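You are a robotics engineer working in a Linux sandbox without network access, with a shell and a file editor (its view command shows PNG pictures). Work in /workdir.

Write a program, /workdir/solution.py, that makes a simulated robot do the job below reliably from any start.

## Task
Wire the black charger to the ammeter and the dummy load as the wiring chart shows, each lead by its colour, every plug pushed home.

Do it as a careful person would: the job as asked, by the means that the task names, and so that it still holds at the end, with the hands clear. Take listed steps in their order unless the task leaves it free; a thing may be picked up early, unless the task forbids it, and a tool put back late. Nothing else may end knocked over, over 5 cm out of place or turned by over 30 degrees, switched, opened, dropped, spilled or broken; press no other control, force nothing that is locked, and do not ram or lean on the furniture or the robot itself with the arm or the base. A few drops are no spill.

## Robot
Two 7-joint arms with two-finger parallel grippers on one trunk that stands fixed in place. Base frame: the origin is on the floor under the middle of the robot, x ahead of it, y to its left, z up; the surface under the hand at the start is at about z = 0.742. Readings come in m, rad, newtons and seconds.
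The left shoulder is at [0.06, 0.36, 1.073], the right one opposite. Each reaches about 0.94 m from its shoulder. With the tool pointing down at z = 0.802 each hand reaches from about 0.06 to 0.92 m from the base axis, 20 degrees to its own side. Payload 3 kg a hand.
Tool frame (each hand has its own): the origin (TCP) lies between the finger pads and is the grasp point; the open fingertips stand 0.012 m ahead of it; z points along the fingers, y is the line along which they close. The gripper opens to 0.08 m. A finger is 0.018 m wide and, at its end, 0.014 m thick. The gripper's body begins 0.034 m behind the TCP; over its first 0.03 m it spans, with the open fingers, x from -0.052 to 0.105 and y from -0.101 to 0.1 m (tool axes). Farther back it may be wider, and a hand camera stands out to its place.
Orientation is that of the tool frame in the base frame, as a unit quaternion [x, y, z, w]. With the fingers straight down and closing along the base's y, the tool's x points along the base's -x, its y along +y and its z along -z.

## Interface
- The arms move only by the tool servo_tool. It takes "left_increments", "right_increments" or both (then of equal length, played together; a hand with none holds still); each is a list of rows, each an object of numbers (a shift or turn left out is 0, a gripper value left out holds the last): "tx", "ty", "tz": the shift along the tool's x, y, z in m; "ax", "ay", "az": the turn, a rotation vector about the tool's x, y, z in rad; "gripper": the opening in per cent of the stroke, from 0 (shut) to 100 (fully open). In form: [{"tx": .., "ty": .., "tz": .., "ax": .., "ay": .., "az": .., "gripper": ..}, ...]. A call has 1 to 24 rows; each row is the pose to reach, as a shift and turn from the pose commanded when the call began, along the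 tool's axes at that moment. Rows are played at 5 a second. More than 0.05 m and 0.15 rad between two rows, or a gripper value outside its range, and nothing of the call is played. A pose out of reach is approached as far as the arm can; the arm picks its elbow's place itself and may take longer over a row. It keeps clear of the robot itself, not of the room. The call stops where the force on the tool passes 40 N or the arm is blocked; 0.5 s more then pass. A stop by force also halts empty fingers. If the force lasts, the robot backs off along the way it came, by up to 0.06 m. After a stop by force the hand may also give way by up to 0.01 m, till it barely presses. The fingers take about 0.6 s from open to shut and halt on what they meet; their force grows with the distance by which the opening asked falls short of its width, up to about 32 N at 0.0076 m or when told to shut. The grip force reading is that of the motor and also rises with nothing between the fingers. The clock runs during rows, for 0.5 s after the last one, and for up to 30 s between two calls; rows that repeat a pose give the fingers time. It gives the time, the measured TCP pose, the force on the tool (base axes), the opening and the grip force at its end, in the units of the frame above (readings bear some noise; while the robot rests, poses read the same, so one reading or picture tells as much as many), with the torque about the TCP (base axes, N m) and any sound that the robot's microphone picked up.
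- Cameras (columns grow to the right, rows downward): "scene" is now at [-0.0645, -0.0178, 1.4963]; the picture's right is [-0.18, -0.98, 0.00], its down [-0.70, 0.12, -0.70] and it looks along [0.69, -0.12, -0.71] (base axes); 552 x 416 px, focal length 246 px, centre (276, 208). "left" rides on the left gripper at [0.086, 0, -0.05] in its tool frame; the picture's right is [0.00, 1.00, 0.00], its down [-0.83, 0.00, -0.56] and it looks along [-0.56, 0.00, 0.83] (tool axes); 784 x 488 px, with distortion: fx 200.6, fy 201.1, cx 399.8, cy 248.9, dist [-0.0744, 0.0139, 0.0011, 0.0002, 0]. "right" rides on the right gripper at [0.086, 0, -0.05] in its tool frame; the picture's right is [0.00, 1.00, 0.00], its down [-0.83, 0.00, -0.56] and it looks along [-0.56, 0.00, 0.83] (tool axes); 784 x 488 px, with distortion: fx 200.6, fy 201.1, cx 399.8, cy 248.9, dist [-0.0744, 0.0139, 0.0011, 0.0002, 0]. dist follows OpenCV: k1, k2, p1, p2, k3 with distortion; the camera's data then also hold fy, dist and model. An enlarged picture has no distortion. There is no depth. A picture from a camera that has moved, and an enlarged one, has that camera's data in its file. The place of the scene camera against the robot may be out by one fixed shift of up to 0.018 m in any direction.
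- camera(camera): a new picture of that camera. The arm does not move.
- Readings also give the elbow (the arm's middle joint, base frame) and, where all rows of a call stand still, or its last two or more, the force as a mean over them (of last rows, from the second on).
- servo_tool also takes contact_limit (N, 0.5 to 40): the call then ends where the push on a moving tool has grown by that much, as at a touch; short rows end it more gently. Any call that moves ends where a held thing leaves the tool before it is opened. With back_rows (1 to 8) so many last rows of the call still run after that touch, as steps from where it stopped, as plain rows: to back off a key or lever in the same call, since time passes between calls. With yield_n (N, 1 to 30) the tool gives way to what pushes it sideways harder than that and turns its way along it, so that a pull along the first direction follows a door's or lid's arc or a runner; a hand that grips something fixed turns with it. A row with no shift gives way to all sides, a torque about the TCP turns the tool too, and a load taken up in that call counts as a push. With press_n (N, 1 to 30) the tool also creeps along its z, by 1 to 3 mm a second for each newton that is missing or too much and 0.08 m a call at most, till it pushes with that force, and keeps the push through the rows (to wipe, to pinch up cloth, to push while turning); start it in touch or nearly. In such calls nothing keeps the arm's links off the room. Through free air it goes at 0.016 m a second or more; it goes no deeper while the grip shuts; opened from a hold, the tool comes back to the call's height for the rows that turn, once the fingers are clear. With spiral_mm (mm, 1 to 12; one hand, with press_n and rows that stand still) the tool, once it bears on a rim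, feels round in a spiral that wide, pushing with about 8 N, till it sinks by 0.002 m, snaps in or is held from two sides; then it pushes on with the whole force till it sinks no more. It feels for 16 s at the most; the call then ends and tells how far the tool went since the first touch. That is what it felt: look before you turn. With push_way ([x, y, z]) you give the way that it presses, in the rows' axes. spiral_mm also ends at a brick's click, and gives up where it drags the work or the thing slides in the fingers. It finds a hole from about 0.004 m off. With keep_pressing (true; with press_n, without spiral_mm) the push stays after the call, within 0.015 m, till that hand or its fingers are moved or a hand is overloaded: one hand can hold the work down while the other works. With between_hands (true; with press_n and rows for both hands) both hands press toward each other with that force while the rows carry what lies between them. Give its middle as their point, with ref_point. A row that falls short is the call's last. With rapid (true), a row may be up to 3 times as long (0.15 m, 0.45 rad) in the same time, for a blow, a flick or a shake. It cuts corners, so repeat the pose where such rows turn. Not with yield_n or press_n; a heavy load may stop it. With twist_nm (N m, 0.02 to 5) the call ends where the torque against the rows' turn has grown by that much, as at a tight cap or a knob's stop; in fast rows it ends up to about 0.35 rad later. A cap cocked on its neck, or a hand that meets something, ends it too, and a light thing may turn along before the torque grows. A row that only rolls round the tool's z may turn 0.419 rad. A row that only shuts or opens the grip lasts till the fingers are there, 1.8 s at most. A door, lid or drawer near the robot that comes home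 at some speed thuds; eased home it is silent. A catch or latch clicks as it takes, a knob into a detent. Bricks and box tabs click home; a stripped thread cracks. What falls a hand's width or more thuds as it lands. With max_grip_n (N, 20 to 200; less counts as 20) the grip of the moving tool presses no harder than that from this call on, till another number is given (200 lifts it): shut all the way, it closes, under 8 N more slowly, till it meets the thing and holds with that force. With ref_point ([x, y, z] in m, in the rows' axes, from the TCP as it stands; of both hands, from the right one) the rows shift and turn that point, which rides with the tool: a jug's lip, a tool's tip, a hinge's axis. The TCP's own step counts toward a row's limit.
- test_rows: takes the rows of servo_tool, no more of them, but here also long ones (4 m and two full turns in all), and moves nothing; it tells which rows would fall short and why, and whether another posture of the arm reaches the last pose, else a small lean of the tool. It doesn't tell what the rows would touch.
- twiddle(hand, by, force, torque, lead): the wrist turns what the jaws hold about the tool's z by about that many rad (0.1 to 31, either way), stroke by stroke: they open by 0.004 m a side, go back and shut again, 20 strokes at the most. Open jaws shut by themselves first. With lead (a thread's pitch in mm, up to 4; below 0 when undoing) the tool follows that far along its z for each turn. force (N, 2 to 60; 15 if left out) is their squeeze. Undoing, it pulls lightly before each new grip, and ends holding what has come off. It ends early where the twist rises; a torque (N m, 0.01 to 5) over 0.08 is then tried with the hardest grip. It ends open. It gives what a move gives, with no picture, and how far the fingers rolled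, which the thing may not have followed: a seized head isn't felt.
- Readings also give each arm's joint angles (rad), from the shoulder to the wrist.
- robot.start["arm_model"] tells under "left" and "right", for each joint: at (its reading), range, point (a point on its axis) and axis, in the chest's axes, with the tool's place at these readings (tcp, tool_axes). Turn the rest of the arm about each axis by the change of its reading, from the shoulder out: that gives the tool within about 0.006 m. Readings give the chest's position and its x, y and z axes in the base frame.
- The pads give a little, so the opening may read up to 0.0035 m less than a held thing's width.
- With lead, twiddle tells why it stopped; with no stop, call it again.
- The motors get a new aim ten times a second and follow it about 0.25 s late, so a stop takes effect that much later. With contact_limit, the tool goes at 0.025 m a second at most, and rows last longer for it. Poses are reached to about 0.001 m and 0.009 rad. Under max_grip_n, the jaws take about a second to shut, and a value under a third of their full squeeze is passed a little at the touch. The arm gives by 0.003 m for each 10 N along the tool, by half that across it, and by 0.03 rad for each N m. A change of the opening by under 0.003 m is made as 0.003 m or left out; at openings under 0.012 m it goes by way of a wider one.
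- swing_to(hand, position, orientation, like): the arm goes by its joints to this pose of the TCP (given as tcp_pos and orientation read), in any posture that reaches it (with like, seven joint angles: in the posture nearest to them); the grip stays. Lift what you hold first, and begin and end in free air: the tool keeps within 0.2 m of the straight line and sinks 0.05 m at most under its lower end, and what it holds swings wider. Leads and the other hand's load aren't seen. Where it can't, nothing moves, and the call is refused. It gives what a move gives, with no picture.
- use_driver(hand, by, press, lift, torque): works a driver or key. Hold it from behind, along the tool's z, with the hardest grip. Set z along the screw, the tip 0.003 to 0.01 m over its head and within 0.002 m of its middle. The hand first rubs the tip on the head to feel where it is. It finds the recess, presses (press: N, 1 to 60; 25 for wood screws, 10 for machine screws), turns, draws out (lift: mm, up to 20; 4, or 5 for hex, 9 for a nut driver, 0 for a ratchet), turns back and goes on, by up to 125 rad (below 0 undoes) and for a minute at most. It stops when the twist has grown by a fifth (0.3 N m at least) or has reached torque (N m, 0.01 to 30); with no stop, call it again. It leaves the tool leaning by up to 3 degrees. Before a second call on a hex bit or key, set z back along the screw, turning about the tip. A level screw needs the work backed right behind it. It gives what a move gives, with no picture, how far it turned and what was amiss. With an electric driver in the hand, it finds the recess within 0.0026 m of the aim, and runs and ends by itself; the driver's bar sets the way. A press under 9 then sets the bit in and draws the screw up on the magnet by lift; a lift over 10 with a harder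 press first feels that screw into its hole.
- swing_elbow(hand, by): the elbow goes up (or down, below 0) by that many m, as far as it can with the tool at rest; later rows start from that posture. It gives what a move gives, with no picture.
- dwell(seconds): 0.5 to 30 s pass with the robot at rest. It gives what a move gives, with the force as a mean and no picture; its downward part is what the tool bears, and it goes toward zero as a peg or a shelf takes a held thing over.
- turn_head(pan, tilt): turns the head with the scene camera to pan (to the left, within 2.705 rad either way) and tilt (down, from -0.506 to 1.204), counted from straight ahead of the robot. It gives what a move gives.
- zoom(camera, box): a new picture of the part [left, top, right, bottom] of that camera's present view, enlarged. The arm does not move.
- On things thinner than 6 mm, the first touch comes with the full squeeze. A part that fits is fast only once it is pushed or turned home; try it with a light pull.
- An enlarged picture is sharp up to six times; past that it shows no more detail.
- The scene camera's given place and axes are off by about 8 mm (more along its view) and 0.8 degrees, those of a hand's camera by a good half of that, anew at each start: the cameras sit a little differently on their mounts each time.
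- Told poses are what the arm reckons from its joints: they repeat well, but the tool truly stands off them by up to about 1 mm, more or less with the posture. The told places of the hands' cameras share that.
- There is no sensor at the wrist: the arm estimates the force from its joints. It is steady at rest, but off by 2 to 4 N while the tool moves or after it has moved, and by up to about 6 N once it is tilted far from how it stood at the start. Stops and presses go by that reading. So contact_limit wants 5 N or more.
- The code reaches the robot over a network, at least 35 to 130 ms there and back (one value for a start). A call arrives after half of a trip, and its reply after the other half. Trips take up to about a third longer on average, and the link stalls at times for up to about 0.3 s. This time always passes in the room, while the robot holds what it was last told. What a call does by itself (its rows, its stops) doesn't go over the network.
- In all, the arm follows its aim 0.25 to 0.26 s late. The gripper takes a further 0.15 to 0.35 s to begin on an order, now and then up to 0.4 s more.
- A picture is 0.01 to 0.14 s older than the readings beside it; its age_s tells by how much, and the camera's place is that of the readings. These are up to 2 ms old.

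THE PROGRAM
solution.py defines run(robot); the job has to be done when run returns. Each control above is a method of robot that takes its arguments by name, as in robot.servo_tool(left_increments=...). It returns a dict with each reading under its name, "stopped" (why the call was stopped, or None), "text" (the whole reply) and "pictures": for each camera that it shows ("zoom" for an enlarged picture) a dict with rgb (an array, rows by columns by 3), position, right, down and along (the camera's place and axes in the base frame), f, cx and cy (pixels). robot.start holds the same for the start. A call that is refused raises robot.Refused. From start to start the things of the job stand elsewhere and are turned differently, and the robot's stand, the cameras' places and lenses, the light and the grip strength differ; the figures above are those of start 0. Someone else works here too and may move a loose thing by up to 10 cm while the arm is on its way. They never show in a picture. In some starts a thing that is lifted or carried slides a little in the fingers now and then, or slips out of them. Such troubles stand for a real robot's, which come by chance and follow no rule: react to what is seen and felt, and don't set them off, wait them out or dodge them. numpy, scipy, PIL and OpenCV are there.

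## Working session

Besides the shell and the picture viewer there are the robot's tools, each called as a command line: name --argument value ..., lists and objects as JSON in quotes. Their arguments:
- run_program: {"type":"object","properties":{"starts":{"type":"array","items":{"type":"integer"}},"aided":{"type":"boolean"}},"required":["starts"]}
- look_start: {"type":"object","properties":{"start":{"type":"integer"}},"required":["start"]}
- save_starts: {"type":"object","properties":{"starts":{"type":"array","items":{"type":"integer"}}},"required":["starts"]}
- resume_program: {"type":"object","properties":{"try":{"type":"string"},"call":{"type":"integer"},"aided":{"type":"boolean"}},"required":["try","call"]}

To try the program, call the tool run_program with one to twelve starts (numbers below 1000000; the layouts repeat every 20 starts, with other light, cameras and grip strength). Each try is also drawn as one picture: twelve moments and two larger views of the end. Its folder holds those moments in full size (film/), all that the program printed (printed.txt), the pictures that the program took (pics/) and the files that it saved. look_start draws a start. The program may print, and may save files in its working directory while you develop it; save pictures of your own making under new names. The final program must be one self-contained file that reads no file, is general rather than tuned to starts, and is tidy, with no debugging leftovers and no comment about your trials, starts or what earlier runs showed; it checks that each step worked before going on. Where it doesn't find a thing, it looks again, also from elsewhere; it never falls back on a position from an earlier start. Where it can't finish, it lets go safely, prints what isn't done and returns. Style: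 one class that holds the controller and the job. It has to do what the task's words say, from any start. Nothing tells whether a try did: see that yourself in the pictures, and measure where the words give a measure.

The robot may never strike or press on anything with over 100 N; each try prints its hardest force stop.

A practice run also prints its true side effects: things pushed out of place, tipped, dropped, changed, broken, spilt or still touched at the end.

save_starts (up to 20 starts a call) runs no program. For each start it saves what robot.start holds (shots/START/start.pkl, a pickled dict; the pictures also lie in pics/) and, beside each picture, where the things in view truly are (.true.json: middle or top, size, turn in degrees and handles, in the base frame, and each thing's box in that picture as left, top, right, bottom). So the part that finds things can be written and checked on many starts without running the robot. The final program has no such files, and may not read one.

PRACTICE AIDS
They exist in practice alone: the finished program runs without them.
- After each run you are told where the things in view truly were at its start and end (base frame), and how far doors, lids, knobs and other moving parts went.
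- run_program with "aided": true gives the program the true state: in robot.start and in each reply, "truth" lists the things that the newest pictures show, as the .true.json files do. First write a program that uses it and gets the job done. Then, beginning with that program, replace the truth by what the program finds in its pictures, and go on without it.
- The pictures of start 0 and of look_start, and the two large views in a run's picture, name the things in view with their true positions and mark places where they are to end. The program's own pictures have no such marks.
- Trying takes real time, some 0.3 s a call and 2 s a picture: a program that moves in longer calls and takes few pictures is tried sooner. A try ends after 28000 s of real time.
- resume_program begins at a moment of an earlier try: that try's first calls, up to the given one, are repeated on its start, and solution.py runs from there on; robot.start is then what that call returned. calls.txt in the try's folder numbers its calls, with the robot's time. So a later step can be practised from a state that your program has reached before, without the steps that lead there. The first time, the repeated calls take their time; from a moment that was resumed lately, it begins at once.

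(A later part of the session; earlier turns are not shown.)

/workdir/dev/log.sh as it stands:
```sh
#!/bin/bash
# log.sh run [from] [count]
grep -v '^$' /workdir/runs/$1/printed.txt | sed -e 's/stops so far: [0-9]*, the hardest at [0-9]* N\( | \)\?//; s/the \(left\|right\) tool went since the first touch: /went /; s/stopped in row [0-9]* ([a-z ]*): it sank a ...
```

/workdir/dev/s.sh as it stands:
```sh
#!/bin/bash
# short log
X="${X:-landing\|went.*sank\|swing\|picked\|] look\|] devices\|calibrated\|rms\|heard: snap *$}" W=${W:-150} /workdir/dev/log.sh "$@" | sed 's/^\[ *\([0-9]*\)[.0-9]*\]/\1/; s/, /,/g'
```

```bash
cd /workdir; sed -n 1,460p dev/p_job.py
```

```text
    # ------------------------------------------------------------------ survey

    def camera_pose(self, hand, at, yaw, tilt):
        """The tool's pose that puts the hand's camera at a point."""
        pose = np.array([*at, yaw, tilt, 0.0])
        return self.shifted(pose, -self.axes_of(pose) @ self.nominal_at[hand])

    def panel_line(self):
        """The x of the fixed panels and the y of the middle of the three cases."""
        return self.places["ammeter"][0], (self.places["charger"][1] + self.places["load"][1]) / 2

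    def from_edge(self, point):
        """How far a point lies inside the free part of the bench, which ends at the front edge and at both sides."""
        x, y = self.panel_line()
        return min(point[0] - x + APRON, APRON_SIDE - abs(point[1] - y))

    def find_devices(self):
        for hand, x, y in (("right", 0.36, 0.0), ("right", 0.46, -0.12), ("left", 0.36, 0.16), ("left", 0.48, 0.24),
                           ("right", 0.28, 0.0)):
            self.travel(hand, self.camera_pose(hand, (x, y, TABLE + 0.30), 0, rad(15)), opening=0.08)
            self.balance_white(self.picture(hand))
            view = self.close_up(hand, [(x + 0.3, y + dy, TABLE + SOCKET_HEIGHT) for dy in (-0.33, 0.33)], 0.03)
            for device in DEVICES:
                place = None if device in self.places else self.spot_device(view, device)
                if place is not None:
                    self.places[device] = place
            if len(self.places) == len(DEVICES):
                return
        raise Setback("not found: " + ", ".join(d for d in DEVICES if d not in self.places))

    def sight_rings(self, view, places, reach):
        """Where the free sockets of the devices at about the given places show in a picture."""
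        sightings = []
        for device, place in places.items():
            yaw = place[3]
            for colour in DEVICES[device].sockets:
                near = self.socket(device, colour, place)
                ray = near - self.eye(view)[0]
                distance = np.linalg.norm(ray)
                if (device, colour) in self.seated or ray @ self.heading(yaw) < 0.45 * distance:
                    continue
                point, score = self.find_ring(view, near, yaw, reach)
                if score > 0.45:
                    sightings.append(Rec(view=view, device=device, colour=colour, point=point, pixel=self.project(view, point),
                                         metres=distance / view.focal[0], error=0.0002 + 0.3 * distance / view.focal[0]))
        return sightings

    def adjust(self, sightings):
        """Fits the devices' places and the errors of the camera mounts to all sightings of the rings."""
        before = np.concatenate([self.mount[hand] for hand in HANDS] + [self.places[device] for device in DEVICES])
        prior = np.append(np.zeros(12), before[12:])
        spread = np.array(([0.004] * 3 + [0.01] * 3) * 2 + [0.03, 0.03, 0.002, 0.2] * 3)

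        def unpack(z):
            x = prior + z * spread
            return dict(zip(HANDS, x[:12].reshape(2, 6))), dict(zip(DEVICES, x[12:].reshape(3, 4)))

        def residual(z):
            mounts, places = unpack(z)
            misses = [(self.project(s.view, self.socket(s.device, s.colour, places[s.device]), mounts[s.view.hand]) - s.pixel)
                      * s.metres / s.error for s in sightings]
            heights = [(place[2] - TABLE - SOCKET_HEIGHT) / 0.0007 for place in places.values()]
            return np.concatenate([*misses, heights, z])

        self.mount, self.places = unpack(least_squares(residual, (before - prior) / spread, loss="soft_l1", max_nfev=25).x)

    def calibrate(self):
        """Each hand looks at the sockets from several sides, which gives their places and its camera's error."""
        sightings = []
        for hand, devices in (("right", ("ammeter", "load")), ("left", ("ammeter", "charger"))):
            x = min(self.places[device][0] for device in devices)
            y = np.mean([self.places[device][1] for device in devices])
            own = 0
            for back, aside, height, yaw, tilt in ((0.25, 0, 0.28, 0, 0), (0.14, 0.1, 0.2, -50, 0), (0.21, 0, 0.09, 0, 25),
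                                                   (0.19, -0.1, 0.13, 35, 20), (0.13, 0, 0.2, 0, -15)):
                pose = self.camera_pose(hand, (x - back, y + SIDE[hand] * aside, TABLE + height), SIDE[hand] * rad(yaw), rad(tilt))
                while self.within_reach(hand, pose) is None or self.clearance(pose, 0.08) < 0.02:
                    pose = self.shifted(pose, [-0.02, SIDE[hand] * 0.015, 0.005])
                self.travel(hand, pose, opening=0.08)
                view = self.picture(hand)
                if not own:
                    self.balance_white(view)
                seen = self.sight_rings(view, self.places, 0.014 if own < 12 else 0.008)
                own += len(seen)
                sightings += seen
                self.adjust(sightings)
            if own < 10:
                raise Setback(f"the {hand} camera saw too few sockets")

    def sight_charger(self, hand):
        """The loose charger's present place: roughly from its panel as a whole, and exactly from its free sockets."""
        place = self.places["charger"]
        view = self.close_up(hand, place[:3], 0.13)
        rough = self.spot_charger(view, place)
        if rough is not None and self.differ(rough, place):
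            place = np.array([*rough[:2], place[2], rough[3]])
        seen = self.sight_rings(view, {"charger": place}, 0.008)
        spread = np.array([0.02, 0.02, 0, 0.02])

        def residual(z):
            misses = [(self.project(view, self.socket("charger", s.colour, place + z * spread)) - s.pixel) * s.metres / 0.0005
                      for s in seen]
            return np.concatenate([*misses, z])

        place = place + least_squares(residual, np.zeros(4), loss="soft_l1").x * spread
        if self.first_marks is None and seen:
            self.first_marks = self.panel_marks(view, place)
        return place

    def differ(self, place, other):
        """Whether two places of a device lie farther apart than a picture can be wrong."""
        along, across, _ = np.abs((place - other)[:3] @ self.plug_axes(other[3]))
        return along > 0.004 or across > 0.002 or abs(place[3] - other[3]) > rad(1.5)

    def look_round(self, attempt=0):
        """Looks over the bench from above and lists the plugs that are still to be wired."""
        hand = self.watcher
        x, y = self.panel_line()
        back, aside, height = ((0.24, 0, 0.33), (0.2, 0.17, 0.29), (0.2, -0.17, 0.29), (0.3, 0, 0.29), (0.16, 0, 0.27))[attempt % 5]
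        pose = self.camera_pose(hand, (x - back, y + aside + SIDE[hand] * 0.03, TABLE + height), 0, rad(-5))
        if self.within_reach(hand, pose) is None:
            hand = self.watcher = HANDS[1 - HANDS.index(hand)]
        self.park(HANDS[1 - HANDS.index(hand)])
        self.unwind(hand)
        self.travel(hand, pose, opening=0.08, step=0.048)
        self.places["charger"] = self.sight_charger(hand)
        corners = ((-0.31, -0.03), (-0.31, 0.34), (0.07, 0.4))
        halves = [self.close_up(hand, [(x + dx, y + side * dy, TABLE) for dx, dy in corners], 0.005) for side in (-1, 1)]
        self.bench = self.whole_bench = self.top_view([self.picture(hand), *halves], (x - 0.1, y), (0.26, 0.5))
        for socket in sorted(self.seated, reverse=True):
            if self.came_out(*socket):
                self.seated.remove(socket)
        self.loose = [plug for colour in CHART if self.free_sockets(colour) for plug in self.likely_plugs(colour)]

    def came_out(self, device, colour):
        """Whether a socket that had its plug shows empty again. Black doesn't show against the charger's case,
        so there it counts whether more black plugs lie about than there should be."""
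        if (device, colour) == ("charger", "black"):
            return sum(plug.doubt < 0.25 for plug in self.find_plugs(colour)) > len(self.free_sockets(colour))
        plug = self.seated_plug(device, colour)
        view = self.best_view(plug.at)
        return self.body_shows(view, plug) < 0.3 and self.find_ring(view, plug.at, plug.yaw, 0.005)[1] > 0.64

    def likely_plugs(self, colour):
        """The loose plugs of a lead: what shows now, and what was seen before and may be half hidden now."""
        found = self.find_plugs(colour)
        for plug in found:
            if plug.doubt > 0.25:
                plug.doubt += 0.2 * sum(c == colour and np.linalg.norm(at - self.middle(plug)) < 0.012 for c, at in self.mirages)
        for old in [plug for plug in self.loose if plug.colour == colour]:
            same = [plug for plug in found if np.linalg.norm(self.middle(plug) - self.middle(old)) < 0.008]
            shows = self.body_shows(self.best_view(old.at), old)
            if not same and shows > 0.5:
                old.doubt, old.sure = max(old.doubt, 0.4), False
                found.append(old)
            elif same and old.sure and same[0].doubt > 0.25 and shows > 0.55:
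                found = [old if plug is same[0] else plug for plug in found]
        return sorted((plug for plug in found if plug.doubt < 0.6), key=lambda p: p.doubt)[:len(self.free_sockets(colour))]

    def heaps(self, colour):
        """Stand-ins for plugs that can't be made out: the spots of the free bench where their colour lies thickest."""
        thickness = cv2.blur(self.bench.cover[colour], (15, 15))
        rows, cols = np.nonzero((thickness > 0.25) & (thickness >= cv2.dilate(thickness, np.ones((61, 61)))))
        spots = [self.bench.corner + [rows[k] / 1000, cols[k] / 1000, 0] for k in np.argsort(-thickness[rows, cols])]
        known = [self.middle(plug) for plug in self.loose if plug.doubt < 0.25]
        return [Rec(colour=colour, at=at + [BODY / 2, 0, 0], yaw=0.0, doubt=1.0) for at in spots
                if self.from_edge(at) > 0.01 and self.nearest_case(at)[0] > 0.005
                and all(np.linalg.norm(at - other) > 0.025 for other in known)][:3]

    # ------------------------------------------------------------------ planning

    def grip_pose(self, plug, tilt, reverse=False):
        """The pose that grips a lying plug."""
        height = 0.012 * np.cos(tilt) + 0.009 * abs(np.sin(tilt)) + GRIP_LIFT
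        back = BODY / 2 + (GRIP_BACK - BODY / 2) * tilt / rad(28) * (-1 if reverse else 1)
        at = plug.at - back * self.heading(plug.yaw)
        return np.array([at[0], at[1], TABLE + height, plug.yaw + np.pi * reverse, tilt, 0.0])

    def hold_of(self, plug, pose):
        """How a plug lies in the hand: how far its shoulder is ahead of and above the tool's middle when
        the plug is level, and the tilt that the tool then has."""
        offset = plug.at - pose[:3]
        return np.array([offset @ self.heading(pose[3]), offset[2], pose[4]])

    @staticmethod
    def holding_pose(hold, at, yaw, roll=0.0):
        """The tool's pose that brings a held plug's shoulder level to a point."""
        offset = Rotation.from_euler("ZX", [yaw, roll]).apply([hold[0], 0, hold[1]])
        return np.array([*(at - offset), yaw, hold[2], roll])

    def seat_pose(self, hand, hold, socket, seated):
        """The pose at which a held plug is home, rolled as far as the neighbours require, and the hand's room there."""
        seats = [(None, -1.0)]
        for roll in rad(sorted(range(-39, 40, 3), key=abs)):
            pose = self.within_reach(hand, self.holding_pose(hold, self.socket(*socket), self.places[socket[0]][3], roll))
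            if pose is not None and seats[-1][1] < 0.005:
                seats.append((pose, min(self.clearance(pose, 0.021, seated=seated - {socket}), 0.005)))
        return max(seats, key=lambda seat: seat[1] if seat[0] is None else seat[1] - 0.001 * abs(seat[0][5]))

    def finger_strips(self, pose, near, far):
        """Points of the bench under the fingertips, on both sides between two distances from their middle."""
        ticks = np.arange(near, far, 0.001)
        along, across = np.meshgrid(np.linspace(-0.012, 0.012, 13), np.r_[-ticks, ticks])
        tips = pose[:3] + 0.006 * self.axes_of(pose)[:, 2]
        return tips + along[..., None] * self.heading(pose[3]) + across[..., None] * self.heading(pose[3] + np.pi / 2)

    def finger_clutter(self, pose, colour):
        """How far cables cover the open fingers' landing places, and how far other leads run between them."""
        return self.clutter(self.finger_strips(pose, 0.012, 0.029)) + 1.5 * self.clutter(self.finger_strips(pose, 0, 0.012), but=[colour])

    def threading(self, pose, colour):
        """How far leads that hang from a socket run between the open fingers. Such a lead doesn't lie flat, so
        the closing fingers would wedge it against the plug."""
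        flat = [c for c in CHART if c == colour or len(self.free_sockets(c)) == 2]
        return self.clutter(self.finger_strips(pose, 0, 0.019), but=flat)

    def grip_fits(self, hand, plug, tilt, reverse=False, ignore=(), room=0.004):
        """The grip pose if the arm reaches it and the hand has room on its way down, else None."""
        pose = self.within_reach(hand, self.grip_pose(plug, tilt, reverse))
        if pose is None or self.cramp(hand, pose) > 1:
            return None
        descent = (self.shifted(pose, UP * z) for z in (0, 0.02, 0.04))
        return pose if all(self.clearance(step, GRIP_OPEN, (plug, *ignore)) >= room for step in descent) else None

    def grips(self, plug, ignore=(), room=0.004):
        """All ways to take hold of a plug, whether or not it can then be wired."""
        for hand, reverse, tilt in product(HANDS, (False, True), rad(np.array([8, 25, -20]))):
            pose = self.grip_fits(hand, plug, tilt, reverse, ignore, room)
            if pose is not None:
                yield hand, tilt, reverse, pose

    def nearest_case(self, point):
        """The distance of a point from the nearest case, and that case's yaw."""
        return min((self.case_distance(device, point), place[3]) for device, place in self.places.items())

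    def gap(self, plug, other):
        """The least distance between the axes of two plugs."""
        one, two = (self.along(p, np.linspace(-PIN, BODY + TAIL, 8)) for p in (plug, other))
        return np.linalg.norm(one[:, None] - two, axis=-1).min()

    @staticmethod
    def moved(plug, shift):
        return Rec(colour=plug.colour, at=plug.at + shift, yaw=plug.yaw)

    def in_the_way(self, spot, plug):
        """Whether a plug that is put on a spot lies where another one still has to be raked out."""
        for other in self.stuck:
            room, yaw = self.nearest_case(self.middle(other))
            lane = [self.moved(other, -s * self.heading(yaw)) for s in np.arange(0, OPEN_GROUND - room + 0.01, 0.02)]
            if other is not plug and any(self.gap(spot, place) < 0.04 for place in lane):
                return True
        return False

    def seat_room(self, socket, seated):
        """The most room that either hand has at a socket."""
        holds = [np.array([GRIP_BACK, -0.008 - GRIP_LIFT, rad(tilt)]) for tilt in (27, 31)]
        return max(self.seat_pose(hand, hold, socket, seated)[1] for hold in holds for hand in HANDS)

    def obstructs(self, socket):
        """Whether a plug in this socket would cramp the hand at a free one, more so than the other way round."""
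        for other in self.free_sockets():
            left = self.seat_room(other, self.seated | {socket}) if other != socket and other[0] == socket[0] else np.inf
            if left < 0.003 and left < min(self.seat_room(other, self.seated) - 0.0005, self.seat_room(socket, self.seated | {other})):
                return True
        return False

    def direct_moves(self, plug, devices, ignore=()):
        """The ways to take a plug from where it lies straight to a socket."""
        for device, hand in product(devices, HANDS):
            for tilt in rad([27, 31, 22]):
                pose = self.grip_fits(hand, plug, tilt, ignore=ignore)
                if pose is None:
                    continue
                seat, room = self.seat_pose(hand, self.hold_of(plug, pose), (device, plug.colour), self.seated)
                if room > 0:
                    strain = max(self.stretch(hand, p)[0] for p in (pose, seat))
                    cost = (10 * max(strain - 0.64, 0) + 1.5 * self.cramp(hand, pose) + self.cramp(hand, seat)
                            + 0.3 * abs(pose[3] - seat[3]) + abs(seat[5]) + 3 * np.linalg.norm((seat - pose)[:3])
                            + 3 * self.finger_clutter(pose, plug.colour) + 4 * self.nearest_case(plug.at)[0] + 300 * max(0.003 - room, 0))
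                    yield Rec(act=self.wire, plug=plug, hand=hand, tilt=tilt, reverse=False, device=device,
                              path=[pose, seat], cost=cost)
                if room > 0.003:
                    break

    def staging_moves(self, plug, devices):
        """The ways to lay a plug down elsewhere so that it can be wired from there."""
        x, y = self.panel_line()
        anchors = [self.socket(*key) for key in self.seated if key[1] == plug.colour]
        grips = list(self.grips(plug))
        spots = []
        for back, aside, yaw in product(np.arange(0.08, 0.22, 0.02), np.arange(-0.3, 0.31, 0.03), rad(np.arange(-66, 67, 22))):
            spot = Rec(colour=plug.colour, at=np.array([x - back, y + aside, TABLE + PLUG_HALF]), yaw=yaw)
            if grips and np.linalg.norm(spot.at - plug.at) > 0.03 and all(np.linalg.norm(spot.at - at) < LEAD_REACH for at in anchors):
                spot.cost = (8 * self.clutter_round(spot.at, yaw) + 2 * np.linalg.norm(spot.at - plug.at)
                             + 0.1 * abs(self.wrap(yaw - plug.yaw)) + 0.05 * abs(yaw) + 0.05 * self.random.random())
                spots.append(spot)
        count = 0
        for spot in sorted(spots, key=lambda s: s.cost)[:300]:
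            for hand, tilt, reverse, pose in [] if self.in_the_way(spot, plug) else grips:
                down = self.grip_fits(hand, spot, tilt, reverse, ignore=(plug,), room=0.008)
                if down is not None and abs(down[3] - pose[3]) < rad(200):
                    if any(self.stretch(m.hand, m.path[0])[0] < 0.675 and self.cramp(m.hand, m.path[0]) < 0.4
                           for m in self.direct_moves(spot, devices, ignore=(plug,))):
                        count += 1
                        yield Rec(act=self.relay, plug=plug, hand=hand, tilt=tilt, reverse=reverse, path=[pose, down],
                                  cost=spot.cost + 3 * self.finger_clutter(pose, plug.colour))
                    break
            if count >= 4:
                return

    def rake_entry(self, hand, plug, point, way, yaw, wanted):
        """Where the shut fingertips can come down beyond a point, as near to the wanted gap as there is room for.
        Gives the poses of the descent and the gap, or None."""
        for gap, tilt in product(np.arange(wanted, 0.001, -0.002), rad(np.array([12, 20, 27, 33]))):
            heel = 0.012 * np.sin(tilt) + 0.009 * np.cos(tilt) * (way @ self.heading(yaw))
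            at = point - (gap + 0.014 * abs(way @ self.heading(yaw + np.pi / 2))) * way - heel * self.heading(yaw)
            height = 0.012 * np.cos(tilt) + 0.009 * np.sin(tilt) + 0.001
            start = self.within_reach(hand, np.array([at[0], at[1], TABLE + height, yaw, tilt, 0]))
            if start is None or self.cramp(hand, start) > 1 or self.clearance(start, 0, (plug,)) < 0.0015:
                continue
            descent = [self.shifted(start, 0.015 * UP - s * self.axes_of(start)[:, 2]) for s in (0.05, 0.033, 0.017, 0)]
            if all(self.clearance(pose, 0, (plug,)) > 0.0015 for pose in descent):
                return [descent[0], descent[-1], start], gap
        return None

    def rakes(self, plug, cable, way, yaw):
        """The ways to set the shut fingers behind a plug or its cable, so as to shove it along a way."""
        handles = [(self.along(plug, back), self.heading(plug.yaw), gap) for back, gap in ((0.023, 0.016), (0.046, 0.01))]
        handles += [(b, b - a, 0.01) for a, b in zip(cable[:5], cable[1:])]
        for hand, (point, line, wanted) in product(HANDS, handles):
            entry = self.rake_entry(hand, plug, point, way, yaw, wanted) if abs(way @ line) < 0.82 * np.linalg.norm(line) else None
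            if entry is not None:
                descent, gap = entry
                slack = max(np.linalg.norm(point - plug.at) - 0.03, 0)
                ground = descent[-1][:3] + np.mgrid[-0.008:0.009:0.002, -0.014:0.015:0.002, 0:1].reshape(3, -1).T
                yield Rec(act=self.rake, hand=hand, descent=descent, idle=gap - 0.5 * wanted + 0.6 * slack,
                          cost=3 * slack + 0.6 * (1 - gap / wanted) + self.clutter(ground))

    def pinches(self, colour, point, yaw):
        """The ways to bring the open fingers down round a cable that lies on the bench."""
        for hand, tilt, _, pose in self.grips(Rec(at=point + BODY / 2 * self.heading(yaw), yaw=yaw)):
            clutter = self.clutter(self.finger_strips(pose, 0.006, 0.025)) + self.clutter(self.finger_strips(pose, 0, 0.006), [colour])
            yield Rec(act=self.draw, hand=hand, descent=[self.shifted(pose, z * UP) for z in (0.045, 0.012, 0.0005 - GRIP_LIFT)], idle=0,
                      cost=8 * clutter + 10 * self.threading(pose, colour) + 0.3 * abs(tilt) + 0.3 * self.cramp(hand, pose))

    def best_shift(self, plug, way):
        """How far a plug is best moved along a way to be gripped there: the cost, the length, and the plug that
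        it would run into, if any. None if no length will do."""
        others = [other for other in self.loose if other is not plug]
        shifts = []
        for length in np.arange(0.03 if plug.doubt < 1 else 0.06, 0.155, 0.015):
            spot = self.moved(plug, length * way)
            if self.from_edge(spot.at) > 0.05 and next(self.grips(spot, self.loose, 0.012), None):
                lane = [self.moved(plug, s * way) for s in np.arange(0.015, length, 0.015)]
                blocker = next((other for other in others if self.gap(spot, other) < 0.04
                                or any(self.gap(place, other) < min(0.022, self.gap(plug, other) - 0.002) for place in lane)), None)
                cost = 2 * length + 0.5 * self.in_the_way(spot, plug) + 3 * self.clutter_round(spot.at, spot.yaw, but=[plug.colour])
                shifts.append((cost + (blocker is not None), length, blocker))
        return min(shifts, key=lambda shift: shift[0], default=None)

    def shifting_moves(self, plug):
        """The ways to shove a plug, or draw it by its cable, to where it can be gripped. A shove would take a
        close neighbour along, and isn't risked on something that may be no plug at all."""
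        yaw = self.nearest_case(self.middle(plug))[1]
        others = [other for other in self.loose if other is not plug]
        crowded = any(self.gap(plug, other) < 0.025 for other in others)
        spared = [(self.middle(other), 0.03) for other in others]
        spared += [(point, 0.015) for other in others if other.colour == plug.colour for point in self.trace_cable(other)]
        cable = self.trace_cable(plug)
        pinches = [((a + b) / 2 - plug.at, pinch) for a, b in zip(cable, cable[1:])
                   for pinch in self.pinches(plug.colour, (a + b) / 2, np.arctan2(*(a - b)[1::-1]))]
        for turn in rad(np.array([180, 155, 205, 130, 230, 90, 270, 45, 315, 0])):
            way = self.heading(yaw + turn)
            shift = self.best_shift(plug, way)
            if shift is None:
                continue
            cost, length, blocker = shift
            pulls = [Rec(**dict(vars(pinch), cost=pinch.cost + 0.1 + 3 * np.linalg.norm(np.cross(line, way))))
                     for line, pinch in pinches if line @ way > 0.4 * np.linalg.norm(line)]
            rakes = self.rakes(plug, cable, way, yaw) if plug.doubt < 1 else ()
            for move in [*pulls, *(Rec(**dict(vars(rake), cost=rake.cost + 2 * crowded)) for rake in rakes)]:
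                hand, start = move.hand, move.descent[-1]
                end = self.shifted(start, (move.idle + length) * way)
                lane = self.between([start, end], 0.015, 1)
                if (self.from_edge(end) > (0.04 if move.act == self.rake else -0.02) and self.at_ease(hand, end)
                        and all(self.clearance(pose, 0, self.loose) > 0.0015 for pose in lane)):
                    sweeps = any(np.linalg.norm((pose[:3] - point)[:2]) < near for pose in lane for point, near in spared)
                    swept = np.linspace(start[:3], end[:3], 80)[:, None] + np.outer([-0.012, 0, 0.012], np.cross(UP, way))
                    move.plug, move.path, move.blocker = plug, [start, end], blocker
                    move.cost += (cost + 0.15 * abs(turn - np.pi) + 0.7 * sweeps + self.stretch(hand, start)[0] + plug.doubt
                                  + 90 * (move.idle + length) * self.clutter(swept, but=[plug.colour, "unseen"])
                                  + 0.25 * self.setbacks_at(plug) * self.random.random())
                    yield move

    def fetching_moves(self, plug):
        """The ways to lift a lead whose free end hangs over the bench's edge and lay it back. The plug is its seated end."""
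        crossing = self.edge_crossing(plug.colour)
        tail = self.along(plug, BODY + TAIL)
        for move in self.pinches(plug.colour, *crossing) if crossing else ():
            start = move.descent[-1]
            length = np.linalg.norm(start[:3] - tail)
            high = np.array([*(tail + length * np.array([-0.1, 0, 0.85])), *start[3:]])
            for side in (-1, 1):
                down = self.raised(self.shifted(high, length * np.array([-0.3, 0.55 * side, 0])), TABLE + 0.025)
                if self.at_ease(move.hand, down) and self.clearance(down, 0) > 0.01:
                    path = [start, self.raised(0.75 * start + 0.25 * high, TABLE + 0.11), high, self.raised(down, TABLE + 0.12), down]
                    yield Rec(act=self.draw, plug=plug, hand=move.hand, descent=move.descent, path=path,
                              cost=move.cost + 4 * self.clutter_round(down[:3], down[3]) + self.stretch(move.hand, high)[0]
                              + 10 * max(0.12 - self.from_edge(down), 0))

    def towing_moves(self, plug, lifted, far, down):
        """The ways for the right hand to take a plug, draw it far to the right while something that lies on its
        lead is lifted, and lay it down again. Both places are counted from the middle of the bench."""
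        x, y = self.panel_line()
        spots = [Rec(at=np.array([x - back, y - aside, TABLE + PLUG_HALF]), yaw=rad(-110)) for back, aside in ((0.2, far), (0.16, down))]
        for hand, tilt, reverse, pose in self.grips(plug):
            path = [pose] + [self.within_reach(hand, self.grip_pose(spot, tilt, reverse)) for spot in spots]
            if hand == "right" and all(step is not None for step in path):
                yield Rec(act=self.tow, plug=plug, hand=hand, tilt=tilt, reverse=reverse, path=path, lifted=lifted,
                          cost=10 * plug.at[0] + abs(pose[3] - path[1][3]) / 5 + 3 * self.finger_clutter(pose, plug.colour))

    def setbacks_at(self, plug):
        return sum(colour == plug.colour and np.linalg.norm(at - self.middle(plug)) < 0.012 for colour, at in self.failures)

    def setbacks_with(self, colour):
        return sum(c == colour for c, _ in self.failures)

    def trial_path(self, move):
        """The poses that the arm has to reach for a move."""
        if move.act in (self.rake, self.draw):
            return [*move.descent, *move.path[1:]]
        path = [self.shifted(pose, s * (UP - self.heading(pose[3]))) for pose in move.path for s in (0.06, 0, 0.06)]
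        view = self.viewpoint(move.hand, move.plug, move.path[0][3])
        return [path[0] if view is None else view, *path[1:-1]]

    def best_move(self, kind, plugs, patience, **wishes):
        """The cheapest move of a kind that the arm can follow, leaving out plugs at which too many have failed."""
        moves = [move for plug in plugs if self.setbacks_at(plug) < patience for move in kind(plug, **wishes)]
        for move in sorted(moves, key=lambda m: m.cost + 0.3 * self.setbacks_at(m.plug))[:8]:
            self.park(HANDS[1 - HANDS.index(move.hand)])
            if self.arm_follows(move.hand, self.trial_path(move)):
                return move
        return None

    def gripping_move(self, plugs, devices):
        """Takes a plug straight to a socket if that can be done, else to a better spot."""
        return (self.best_move(self.direct_moves, plugs, 2, devices=devices)
                or self.best_move(self.staging_moves, plugs, 3, devices=devices))

    def freeing_move(self, plugs):
        """Shifts a plug into the open, or first lays aside another that is in the way of that."""
        move = self.best_move(self.shifting_moves, plugs, 7)
        if move and move.blocker:
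            devices = [device for device, _ in self.free_sockets(move.blocker.colour)]
            return self.best_move(self.staging_moves, [move.blocker], 2, devices=devices) or move
        return move

    def releasing_move(self):
        """Draws a lead out from under the nut spinner or the charger, if one lies there."""
        handle = self.find_handle()
```

```bash
cd /workdir; sed -n 461,905p dev/p_job.py; cat dev/tail_final.py
```

```text
        for colour in CHART:
            plugs = [plug for plug in self.loose if plug.colour == colour and self.setbacks_with(colour) < 8]
            move = None
            if self.runs_under_handle(colour, handle):
                move = self.best_move(self.towing_moves, plugs, 3, lifted=partial(self.handle_lifted, handle), far=0.13, down=0.1)
            if not move and self.runs_under_charger(colour):
                move = self.best_move(self.towing_moves, plugs, 3, lifted=self.charger_tipped, far=0.43, down=0.21)
            if move:
                return move
        return None

    def next_move(self):
        """While no plugs stand in the way, all loose ones are brought into the open. Then they are wired lead by
        lead, from the panels toward the robot. A plug at the bench's edge goes before its twin, which would pull it off."""
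        def room(plug):
            return self.nearest_case(self.middle(plug))[0]

        move = self.releasing_move()
        if move:
            return move
        for device, colour in sorted(self.seated):
            if self.free_sockets(colour) and not any(plug.colour == colour and plug.doubt < 0.4 for plug in self.loose):
                move = self.best_move(self.fetching_moves, [self.seated_plug(device, colour)], 3)
                if move:
                    return move
        self.stuck = [plug for plug in self.loose if not next(self.grips(plug, self.loose), None)]
        covered = [plug for plug in self.loose if self.covered and self.gap(plug, self.covered) < 0.006]
        self.covered = None
        for plug in covered + sorted(self.stuck, key=room, reverse=True):
            move = self.freeing_move([plug])
            if move:
                return move
        usable = [socket for socket in self.free_sockets() if self.seat_room(socket, self.seated) > 0]
        harmless = [socket for socket in usable if not self.obstructs(socket)]
        leads = {plug.colour: [p for p in self.loose if p.colour == plug.colour] for plug in self.loose}
        order = sorted(leads, key=lambda c: (min(p.doubt for p in leads[c]) > 0.35, len(self.free_sockets(c)),
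                                             min(map(room, leads[c]))))
        for sockets, patience in ((harmless, 5), (harmless, 10), (usable, np.inf)):
            for colour in order:
                devices = [device for device, c in sockets if c == colour]
                if devices and self.setbacks_with(colour) < patience:
                    at_edge = [plug for plug in leads[colour] if self.from_edge(self.middle(plug)) < 0.055]
                    move = (self.gripping_move(at_edge, devices) or self.gripping_move(leads[colour], devices)
                            or self.freeing_move(leads[colour]))
                    if move:
                        return move
        missing = [colour for colour in CHART if len(leads.get(colour, ())) < len(self.free_sockets(colour))]
        return self.freeing_move([heap for colour in missing for heap in self.heaps(colour)[:1 + self.setbacks_with(colour) // 3]])

    # ------------------------------------------------------------------ handling

    def viewpoint(self, hand, plug, yaw):
        """The pose for a close picture of a plug from above, or None."""
        pose = self.camera_pose(hand, self.middle(plug) + 0.17 * UP, yaw, rad(-5))
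        for _ in range(12):
            if self.within_reach(hand, pose) is not None and self.clearance(pose, GRIP_OPEN) > 0.015:
                return self.within_reach(hand, pose)
            pose = self.shifted(pose, [-0.015, SIDE[hand] * 0.008, 0.003])
        return None

    def landing(self, plug, pose):
        """How far along a plug the fingers come down so as to miss the cables; from there they slide to the grip."""
        def cost(offset):
            path = [self.shifted(pose, s * self.heading(plug.yaw)) for s in np.linspace(0, offset, 4)]
            if min(self.clearance(p, GRIP_OPEN, (plug,)) for p in path) < 0.002:
                return np.inf
            chance = 0.03 * self.setbacks_at(plug) * self.random.random()
            return (self.finger_clutter(path[-1], plug.colour) + 3 * self.threading(path[-1], plug.colour)
                    + (0.6 if offset < 0 else 1.2) * abs(offset) + chance)

        return min(np.arange(-8, 8) * 0.005, key=cost)

    def inspect(self, hand, plug, yaw, tolerance):
        """Corrects a plug's place from a close picture; it is a setback if the plug is farther off than a tolerance."""
        middle, pose = self.middle(plug), self.viewpoint(hand, plug, yaw)
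        if pose is None:
            raise Setback(f"there is no view of the {plug.colour} plug from above")
        self.travel(hand, pose, opening=GRIP_OPEN)
        view = self.close_up(hand, middle, 0.06)
        self.bench = self.top_view([view], middle, (0.075, 0.075))
        found = [(np.linalg.norm(self.middle(p) - middle), p) for p in self.find_plugs(plug.colour) if p.doubt < 0.55]
        near = sorted(((off, p) for off, p in found if off < 0.025), key=lambda pair: 15 * pair[0] + pair[1].doubt)
        seen = self.refine_plug(view, near[0][1]) if near else None
        if seen is None:
            self.mirages.append((plug.colour, middle))
            self.loose = [other for other in self.loose if other is not plug]
            raise Setback(f"no {plug.colour} plug lies where one seemed to be")
        off = np.linalg.norm(seen.at - plug.at)
        plug.at, plug.yaw, plug.doubt, plug.sure = seen.at, seen.yaw, min(plug.doubt, 0.2), True
        if off > tolerance:
            raise Setback(f"the {plug.colour} plug doesn't lie as it was seen")

    def pick(self, move):
        """Looks at the plug once more from close by, grips it and tells how it lies in the hand."""
        hand, plug = move.hand, move.plug
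        self.watcher = hand
        self.inspect(hand, plug, move.path[0][3], 0.015)
        pose = self.grip_fits(hand, plug, move.tilt, move.reverse, room=0.0015)
        if pose is None:
            raise Setback(f"there is no room to grip the {plug.colour} plug")
        offset = self.landing(plug, pose)
        down = self.shifted(pose, offset * self.heading(plug.yaw))
        patience = 2 if self.threading(down, plug.colour) > 0.07 else 1 if self.finger_clutter(down, plug.colour) > 0.22 else 0
        if self.setbacks_at(plug) < patience and self.setbacks_with(plug.colour) < 4 * patience:
            self.covered = plug
            raise Setback(f"other leads lie over the {plug.colour} plug")
        self.travel(hand, self.shifted(down, UP * 0.045))
        self.track[hand] = [down, pose]
        self.move(hand, self.shifted(down, UP * 0.018), step=0.02)
        self.settle(hand, self.shifted(down, UP * 0.018))
        if self.move(hand, down, step=0.004, touch=7):
            if self.here(hand)[2] > pose[2] + 0.003:
                raise Setback(f"something is in the way of the fingers at the {plug.colour} plug")
            pose = self.raised(pose, max(pose[2], self.here(hand)[2] + 0.0005))
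        if np.abs(self.here(hand) - pose)[:3].max() > 0.001:
            self.move(hand, pose, step=0.005, touch=8)
        stopped = self.grip(hand, 0)
        pinches_cable = self.opening(hand) > ON_EDGES and self.finger_clutter(pose, plug.colour) > 0.12
        if stopped or pinches_cable or not self.holds_plug(hand):
            raise Setback(f"the fingers didn't close on the {plug.colour} plug")
        self.loose = [other for other in self.loose if other is not plug]
        hold = self.hold_of(plug, self.here(hand))
        self.back_out(hand, plug)
        return hold

    def back_out(self, hand, plug):
        """Draws a gripped plug backward along the bench, so that a cable lying across it slides off over the pin."""
        path = [self.shifted(self.here(hand), 0.003 * UP)]
        for _ in range(5):
            pose = self.shifted(path[-1], 0.0005 * UP - 0.01 * self.heading(plug.yaw))
            tail = self.along(plug, BODY + TAIL + 0.01 * len(path))
            if self.clearance(pose, 0.013) < 0.003 or self.within_reach(hand, pose) is None or self.nearest_case(tail)[0] < 0.01:
                break
            path.append(pose)
        self.move(hand, *path, touch=7)
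        self.track[hand].append(self.here(hand))

    def holds_plug(self, hand):
        return 0.0105 < self.opening(hand) < 0.0175 and self.reading[hand + "_grasp_force"] > 10

    def backtrack(self, hand, way, opening=None):
        """Sinks, so that a cable that is caught goes slack, and follows a way along the bench."""
        lead_in = self.route(self.raised(self.here(hand), TABLE), way[0], opening or 0.013)
        self.move(hand, *lead_in[:2], *(self.shifted(pose, 0.003 * UP) for pose in way), step=0.015, opening=opening, touch=12)

    def carry(self, move, goal):
        """Takes a gripped plug to a pose. If a cable holds it back, the plug is put back the way it came."""
        hand, now = move.hand, self.here(move.hand)
        path = self.route(now, goal, 0.013)
        if self.move(hand, self.raised(now, min(now[2] + 0.02, path[0][2])), *path, step=0.022, touch=12):
            self.backtrack(hand, self.track[hand][::-1])
            self.covered = move.plug
            raise Setback("a cable is caught")
        if not self.holds_plug(hand):
            raise Setback("the plug slipped out of the fingers")

    def measure_hold(self, hand, colour, hold):
        """A carried plug may have slid in the fingers, so its lie is read off a close picture. None if that is unclear."""
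        at, axes = self.held_plug(self.tool(hand), hold)
        view = self.close_up(hand, at + axes @ [CHAMFER - BODY, 0, 0], 0.013)
        seen, score = self.read_hold(view, hold)
        if score < 1.2 or not self.tail_shows(view, colour, seen):
            return None
        if abs(seen[2] - hold[2]) > rad(14) or abs(seen[0] - GRIP_BACK) > 0.009:
            raise Setback("the plug has slid too far in the fingers")
        return seen

    def ways_out(self, hand):
        """Paths that may free a hand from a cable round a finger or the camera's stalk: back along its track
        on the bench, on or aside from where it came down, and higher up with the fingers turned."""
        track = self.track[hand][::-1] or [self.here(hand)]
        first = track[-1]
        steps = [self.shifted(first, 0.04 * self.heading(first[3]))] + [first + [0, 0, 0, turn, 0, 0] for turn in rad([45, -45])]
        return ([track] + [[first, step] for step in steps if self.at_ease(hand, step) and self.clearance(step, GRIP_OPEN) > 0.003]
                + [[np.array([first[0] - 0.03, first[1], TABLE + 0.135, first[3] + turn, 0, 0])] for turn in rad([70, -70])])

    def lift_clear(self, hand, opening):
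        """Lifts a hand slowly, so that cables slide off it. While one holds on, it tries the ways out."""
        def lifts(width):
            now = self.here(hand)
            return not self.move(hand, self.raised(now, max(now[2], TABLE + 0.2)), step=0.02, opening=width, touch=7)

        self.snagged.add(hand)
        with suppress(Setback):
            if self.felt_force() or not lifts(opening):
                for way in self.ways_out(hand):
                    self.backtrack(hand, way, GRIP_OPEN)
                    if lifts(0.06):
                        return

    def let_go(self, hand):
        """Opens the fingers, draws them off along their own line and lifts them."""
        self.grip(hand, 0.022)
        clear = self.shifted(self.here(hand), -0.035 * self.tool(hand)[1][:, 2])
        with suppress(Setback):
            self.move(hand, clear, self.shifted(clear, [-0.015, 0, 0.03]), step=0.018, touch=9)
        self.lift_clear(hand, 0.06)

    def lay_down(self, move, pose):
        self.carry(move, self.shifted(pose, UP * 0.015))
        self.move(move.hand, pose, step=0.004, touch=6)
        self.let_go(move.hand)

    def relay(self, move):
        self.pick(move)
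        self.lay_down(move, move.path[1])

    def push_home(self, hand, seat, rest):
        """Finds the socket and pushes harder and harder till the plug snaps home, or till it is plain that the
        case gives way instead. Pushing a little downward too helps to keep a loose case in its place."""
        ahead = self.heading(seat[3])

        def depth():
            return (self.here(hand) - seat)[:3] @ ahead

        self.feel_in(hand, ahead)
        entered = 0.002 - PIN < depth() < 0.001 and np.linalg.norm(np.cross((self.here(hand) - seat)[:3], ahead)) < 0.006
        deepest = min(depth() + 0.011, 0.008)
        for forward, down in ((12, 0), (22, 2), (29, 4), (31, 7), (33, 9), (34, 10), (35, 10)):
            if self.snapped() or not entered or depth() > deepest or (forward > 25 and depth() < -0.009):
                break
            self.lean(hand, forward * ahead - down * UP, rest)
        home = self.snapped()
        self.ease(hand, rest)
        return home

    def follow_charger(self, hand):
        """Notes where the charger now stands if it has shifted; it is a setback if it has gone far."""
        before, seen = self.places["charger"], self.sight_charger(hand)
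        if self.differ(seen, before):
            self.places["charger"] = seen
        if np.linalg.norm((seen - before)[:2]) > 0.025:
            raise Setback("the charger has been moved")

    def line_up(self, hand, seat, steep):
        """Brings a held plug's pin to just before its socket. Coming down steeply, the plug presses a cable
        that hangs across the panel out of the way, rather than trapping it there."""
        ahead = self.heading(seat[3])
        before = self.shifted(seat, -(PIN + 0.005) * ahead)
        steps = ((0.008, 0.026), (0.002, 0.018), (0.002, 0)) if steep else ((0.015, 0.01), (0.012, 0))
        path = [self.shifted(before, up * UP - back * ahead) for back, up in steps]
        self.move(hand, *path[:2], step=0.018)
        self.move(hand, *path[2:], before, step=0.004, touch=10)
        self.settle(hand, before)

    def wire(self, move):
        hand, socket = move.hand, (move.device, move.plug.colour)
        hold = self.pick(move)
        ready = self.shifted(move.path[1], 0.06 * (UP - self.heading(move.path[1][3])))
        self.carry(move, ready)
        for again in (False, True):
            if move.device == "charger":
                self.follow_charger(hand)
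            seen = self.measure_hold(hand, move.plug.colour, hold)
            if seen is not None:
                hold = seen
            elif again:
                break
            seat, room = self.seat_pose(hand, hold, socket, self.seated)
            if room < -0.0015:
                raise Setback(f"the hand has no room at the {socket[1]} socket of the {socket[0]}")
            ahead = self.heading(seat[3])
            self.line_up(hand, seat, steep=not again)
            home = self.push_home(hand, seat, self.force(hand))
            if move.device == "charger":
                self.places["charger"][:3] += np.clip((self.here(hand) - seat)[:3] @ ahead - 0.001, 0, 0.012) * ahead
            if home:
                self.seated.add(socket)
                self.failures = [failure for failure in self.failures if failure[0] != socket[1]]
                self.let_go(hand)
                return
            self.move(hand, self.shifted(self.here(hand), -0.025 * ahead), step=0.005)
            self.move(hand, ready, step=0.018)
        raise Setback(f"the {socket[1]} plug didn't go into the {socket[0]}")

    def reach_down(self, move, opening):
        """Brings the fingertips down to the bench for shifting a plug; tells whether they met something on the way."""
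        hand, plug, (above, near, start) = move.hand, move.plug, move.descent
        self.watcher = hand
        unsure = any(plug is other for other in self.loose) and plug.doubt > 0.35 and not plug.sure and not self.setbacks_at(plug)
        self.failures.append((plug.colour, self.middle(plug)))
        if unsure:
            self.inspect(hand, plug, start[3], 0.005)
        self.travel(hand, above, opening=opening)
        self.track[hand] = [start]
        if self.move(hand, near, step=0.006, touch=8):
            self.move(hand, above, step=0.015)
            raise Setback(f"something is in the way of the fingers at the {plug.colour} lead")
        self.settle(hand, near)
        return self.move(hand, start, step=0.003, touch=6) and self.here(hand)[2] > start[2] + 0.002

    def rake(self, move):
        hand, (start, end) = move.hand, move.path
        way = (end - start)[:3] / np.linalg.norm((end - start)[:3])
        if self.reach_down(move, 0):
            further = self.shifted(start, 0.01 * way)
            self.move(hand, self.raised(further, self.here(hand)[2] + 0.001), step=0.005, touch=12)
            self.move(hand, further, step=0.003, touch=6)
        self.move(hand, self.raised(end, max(end[2], self.here(hand)[2] + 0.0005)), step=0.005, touch=12)
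        self.move(hand, self.shifted(self.here(hand), 0.003 * UP - 0.025 * way), step=0.01, touch=8)
        self.track[hand].append(self.here(hand))
        self.lift_clear(hand, 0)

    def draw(self, move):
        """Pinches a cable and draws it along a path, as far as it follows easily."""
        hand = move.hand
        self.reach_down(move, PINCH_OPEN)
        if self.grip(hand, 0) or not 0.001 < self.opening(hand) < 0.0055:
            raise Setback(f"the fingers didn't close on the {move.plug.colour} cable")
        self.move(hand, self.shifted(self.here(hand), 0.005 * UP), step=0.005)
        for pose in move.path[1:]:
            self.move(hand, self.shifted(pose, 0.005 * UP), step=0.01, touch=7)
            self.track[hand].append(self.here(hand))
        self.let_go(hand)

    def tow(self, move):
        """Draws a lead out from under something, which the other hand lifts meanwhile."""
        self.pick(move)
        self.failures.append((move.plug.colour, self.middle(move.plug)))
        far = self.raised(move.path[1], TABLE + 0.08)
        self.move("right", self.between([self.raised(self.here("right"), far[2]), far], 0.05, np.inf)[0], step=0.02, touch=6)
        with move.lifted():
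            held = self.move("right", far, step=0.02, touch=7)
        self.park("left")
        if held:
            raise Setback(f"the {move.plug.colour} lead is still held fast")
        self.lay_down(move, self.bare_spot("right", move.path[2]))

    def come_down(self, hand, pose, opening, what):
        """Brings a hand straight down to a pose, while the other one stays where it is."""
        above = self.shifted(pose, 0.05 * UP)
        self.move(hand, *self.route(self.here(hand), above, opening), opening=opening)
        if self.move(hand, pose, step=0.01, touch=7):
            self.move(hand, above)
            raise Setback(f"something is in the way beside the {what}")
        return above

    @contextmanager
    def handle_lifted(self, handle):
        """The left hand lifts the nut spinner a little by its handle, and then sets it down where it lay."""
        pose = np.array([*(handle.at + 0.01 * self.heading(handle.yaw) + 0.006 * UP), handle.yaw, 0, 0])
        if not self.at_ease("left", pose) or self.clearance(pose, 0.05) < 0.005:
            raise Setback("the nut spinner is out of reach")
        above = self.come_down("left", pose, 0.05, "nut spinner")
        try:
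            if self.grip("left", 0) or abs(self.opening("left") - 2 * HANDLE_RADIUS) > 0.01:
                raise Setback("the fingers didn't close on the nut spinner")
            self.move("left", self.shifted(pose, 0.025 * UP), step=0.006)
            yield
        finally:
            self.move("left", self.shifted(pose, -0.003 * UP), step=0.004, touch=6)
            self.grip("left", 0.05)
            self.move("left", above, step=0.015)

    @contextmanager
    def charger_tipped(self):
        """A finger pad of the open left hand presses on the top of the charger's side and lifts it onto its
        right feet, since a lead may be hooked round a left one. Then it sets the charger down again."""
        place, (width, depth, height) = self.places["charger"], DEVICES["charger"].size
        ahead, left = self.heading(place[3]), self.heading(place[3] + np.pi / 2)
        corner = np.array([*place[:2], TABLE + height - 0.012, place[3], 0, rad(-16)])
        corner = self.shifted(corner, (width / 2 + 0.015) * left - self.axes_of(corner) @ [0, 0.04, 0.012])
        poses = (self.within_reach("left", self.shifted(corner, along * ahead)) for along in np.arange(depth / 2, 0.03, -0.01))
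        beside = next((pose for pose in poses if pose is not None), None)
        if beside is None:
            raise Setback("the charger's side is out of reach")
        above = self.come_down("left", beside, 0.08, "charger")
        rest = self.force("left")
        self.move("left", self.shifted(beside, -0.012 * left), step=0.003, touch=5)
        for _ in range(10):
            if (self.force("left") - rest) @ left < 10:
                self.lean("left", -14 * left, rest)
        low = self.here("left")
        try:
            for _ in range(8):
                if (low - self.here("left"))[:3] @ left < 0.0065:
                    self.nudge("left", 0.0032 * UP - 0.002 * left, (0.35, 0.7, 1, 1))
            yield
        finally:
            self.move("left", low, step=0.002)
            self.move("left", beside, above, step=0.01)

    def bare_spot(self, hand, near):
        """A level pose for laying a plug down, near a given one, where the bench was barest at the last look."""
        self.bench = self.whole_bench

        def cost(pose):
            return (8 * self.clutter_round(pose[:3] + GRIP_BACK * self.heading(pose[3]), pose[3]) + self.cramp(hand, pose)
                    + 2 * np.linalg.norm((pose - near)[:2]) + 0.1 * self.random.random())

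        spots = sorted((np.array([self.panel_line()[0] - back, near[1] + aside, TABLE + 0.019, *near[3:5], 0.0])
                        for back, aside in product(np.arange(0.12, 0.23, 0.02), np.arange(-0.09, 0.091, 0.03))), key=cost)
        return next((spot for spot in spots[:20] if self.arm_follows(hand, [self.raised(spot, self.here(hand)[2]), spot])), spots[0])

    def recover(self):
        """Puts down whatever a hand still holds and lifts both hands clear."""
        for hand in HANDS:
            now = self.here(hand)
            if 0.002 < self.opening(hand) < 0.02 and now[2] > TABLE + 0.03:
                spot = self.bare_spot(hand, now)
                with suppress(*self.troubles):
                    self.move(hand, self.raised(spot, now[2]), step=0.02, touch=12)
                with suppress(*self.troubles):
                    self.move(hand, self.raised(self.here(hand), spot[2]) * [1, 1, 1, 1, 1, 0], step=0.004, touch=6)
            elif hand not in self.snagged and (now[2] > TABLE + 0.16 or now[2] > TABLE + 0.1 and self.opening(hand) > 0.025):
                continue
            with suppress(*self.troubles):
                self.let_go(hand)

    def work(self):
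        """Looks, makes the best move and looks again, till all plugs show in their sockets or nothing helps."""
        looks = 0
        for _ in range(50):
            target = None
            try:
                self.look_round(looks)
                if not self.free_sockets():
                    return
                move = self.next_move()
                looks = 0 if move else looks + 1
                if move:
                    target = move.plug.colour, self.middle(move.plug)
                    move.act(move)
            except self.troubles as trouble:
                print("Trying again:", trouble)
                if target:
                    self.failures.append(target)
                else:
                    looks += 1
                self.recover()
            if looks > 6:
                return

    def run(self):
        try:
            self.find_devices()
            self.calibrate()
            self.work()
        except self.troubles as trouble:
            print("Giving up:", trouble)
        for hand in HANDS:
            with suppress(*self.troubles):
                self.park(hand)
        for device, colour in self.free_sockets():
            print(f"Not done: the {colour} lead isn't plugged into the {device}.")


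def run(robot):
    Wiring(robot).run()
```

```bash
cd /workdir; export X='landing\|went.*sank\|swing\|picked\|] devices\|calibrated\|rms\|heard: snap *|* *@\|INSERT True\| hold \|] look\|MOVE wire\|MOVE relay\|@lay_down\|WIDTH 0.002\|^end'; W=170 dev/s.sh 047_start45 | head -80; echo; W=170 dev/s.sh 047_start47 | head -60
```

```text
51 MOVE rake black right c0.83 [[0.546,-0.222,0,12,0],[0.465,-0.26,0,12,0]] v16 stuck ybb 6s
128 MOVE rake yellow left c0.69 [[0.555,0.046,-1,12,0],[0.508,0.07,-1,12,0]] v25 stuck yb 3s
156 MOVE rake black left c1.04 [[0.583,-0.217,0,33,0],[0.493,-0.217,0,33,0]] v29 stuck b 4s
170 * stopped in row 7 (left hand): the force on the tool passed its limit at 40 N 
194 MOVE rake black right c0.65 [[0.567,-0.193,0,20,0],[0.499,-0.193,0,20,0]] v33 stuck b 7s
484 test: left hand would fall short: row 3,4,5,6,7,8 (row 3: the arm would meet the robot's body; short by 0.011 m and 0.942 rad; another posture of the a
607 * stopped in row 2 (right hand): the force on the tool passed its limit at 40 N 
611 INSERT False [-0.2 0.3 -6.4] 10/2@-0.5 18/3@-0.5 29/6@-0.5 29/1@-0.4 32/2@-0.4 5/1@-0.3 28/5@-0.1 5/-1@-0.1 1/-1@-0.2
Trying again: the red plug didn't go into the charger
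620 * TOUCH row 22 @recover
658 WIDTH 0.0169 23.2 [0.5139 0.1217 0.761 ]
672 * went [0.0043,0.0016,-0.0045] @feel_in
694 INSERT False [-9.6 0.4 -3.6] 10/2@-9.5 18/3@-9.3 5/-1@-9.5 1/-0@-9.6
702 * went [0.0002,-0.0007,0.0008] @feel_in
727 INSERT False [ 5.4 -1.5 -5.3] 11/0@-9.1 18/2@-8.0 19/1@-5.2 15/-1@-0.3 13/-1@5.6 4/-1@5.4 3/1@5.4
Trying again: the red plug didn't go into the charger
736 * TOUCH row 23 @recover
835 * TOUCH row 16 @carry
Trying again: a cable is caught
887 MOVE rake green left c2.58 [[0.396,-0.003,-1,12,0],[0.434,-0.004,-1,12,0]] v98 stuck 1s
Trying again: other leads lie over the green plug
1002 MOVE rake green right c2.15 [[0.46,0.009,-1,12,0],[0.415,-0.042,-1,12,0]] v113 stuck 5s
Trying again: the plug has slid too far in the fingers
1085 * TOUCH row 2 @recover
1157 INSERT False [-8.3 -0.6 12.3] 
Trying again: the green plug didn't go into the charger
1165 * TOUCH row 23 @recover
1210 WIDTH 0.0165 23.1 [0.4816 0.2121 0.7615]
1261 END seated 8

51 test: left hand would fall short: row 6,7 (row 6: joint 7 at its end (1 is at the shoulder); short by 0.007 m and 1.222 rad; another posture of the arm rea
51 test: left hand would fall short: row 6,7 (row 6: joint 7 at its end (1 is at the shoulder); short by 0.009 m and 1.222 rad; another posture of the arm rea
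200 MOVE rake black right c1.20 [[0.636,-0.044,-0,12,0],[0.598,-0.044,-0,12,0]] v31 stuck bb 6s
284 MOVE rake black right c0.84 [[0.676,-0.035,-0,33,0],[0.593,-0.035,-0,33,0]] v40 stuck b 6s
294 * TOUCH row 13 @rake
310 MOVE rake black right c0.73 [[0.626,-0.034,-0,12,0],[0.588,-0.034,-0,12,0]] v44 stuck b 3s
449 MOVE draw red right c1.04 [[0.499,-0.278,85,8,0],[0.441,-0.347,85,8,0]] v61 stuck 6s
662 MOVE draw yellow left c2.58 [[0.539,0.104,-108,8,0],[0.52,0.127,-108,8,0]] v83 stuck 6s
Trying again: other leads lie over the yellow plug
716 MOVE draw yellow left c1.59 [[0.53,0.133,69,8,0],[0.531,0.283,69,8,0]] v92 stuck 4s
858 INSERT False [9.8 1. 0.2] 
Trying again: the yellow plug didn't go into the load
871 * TOUCH row 2 @recover
1083 END seated 8
```

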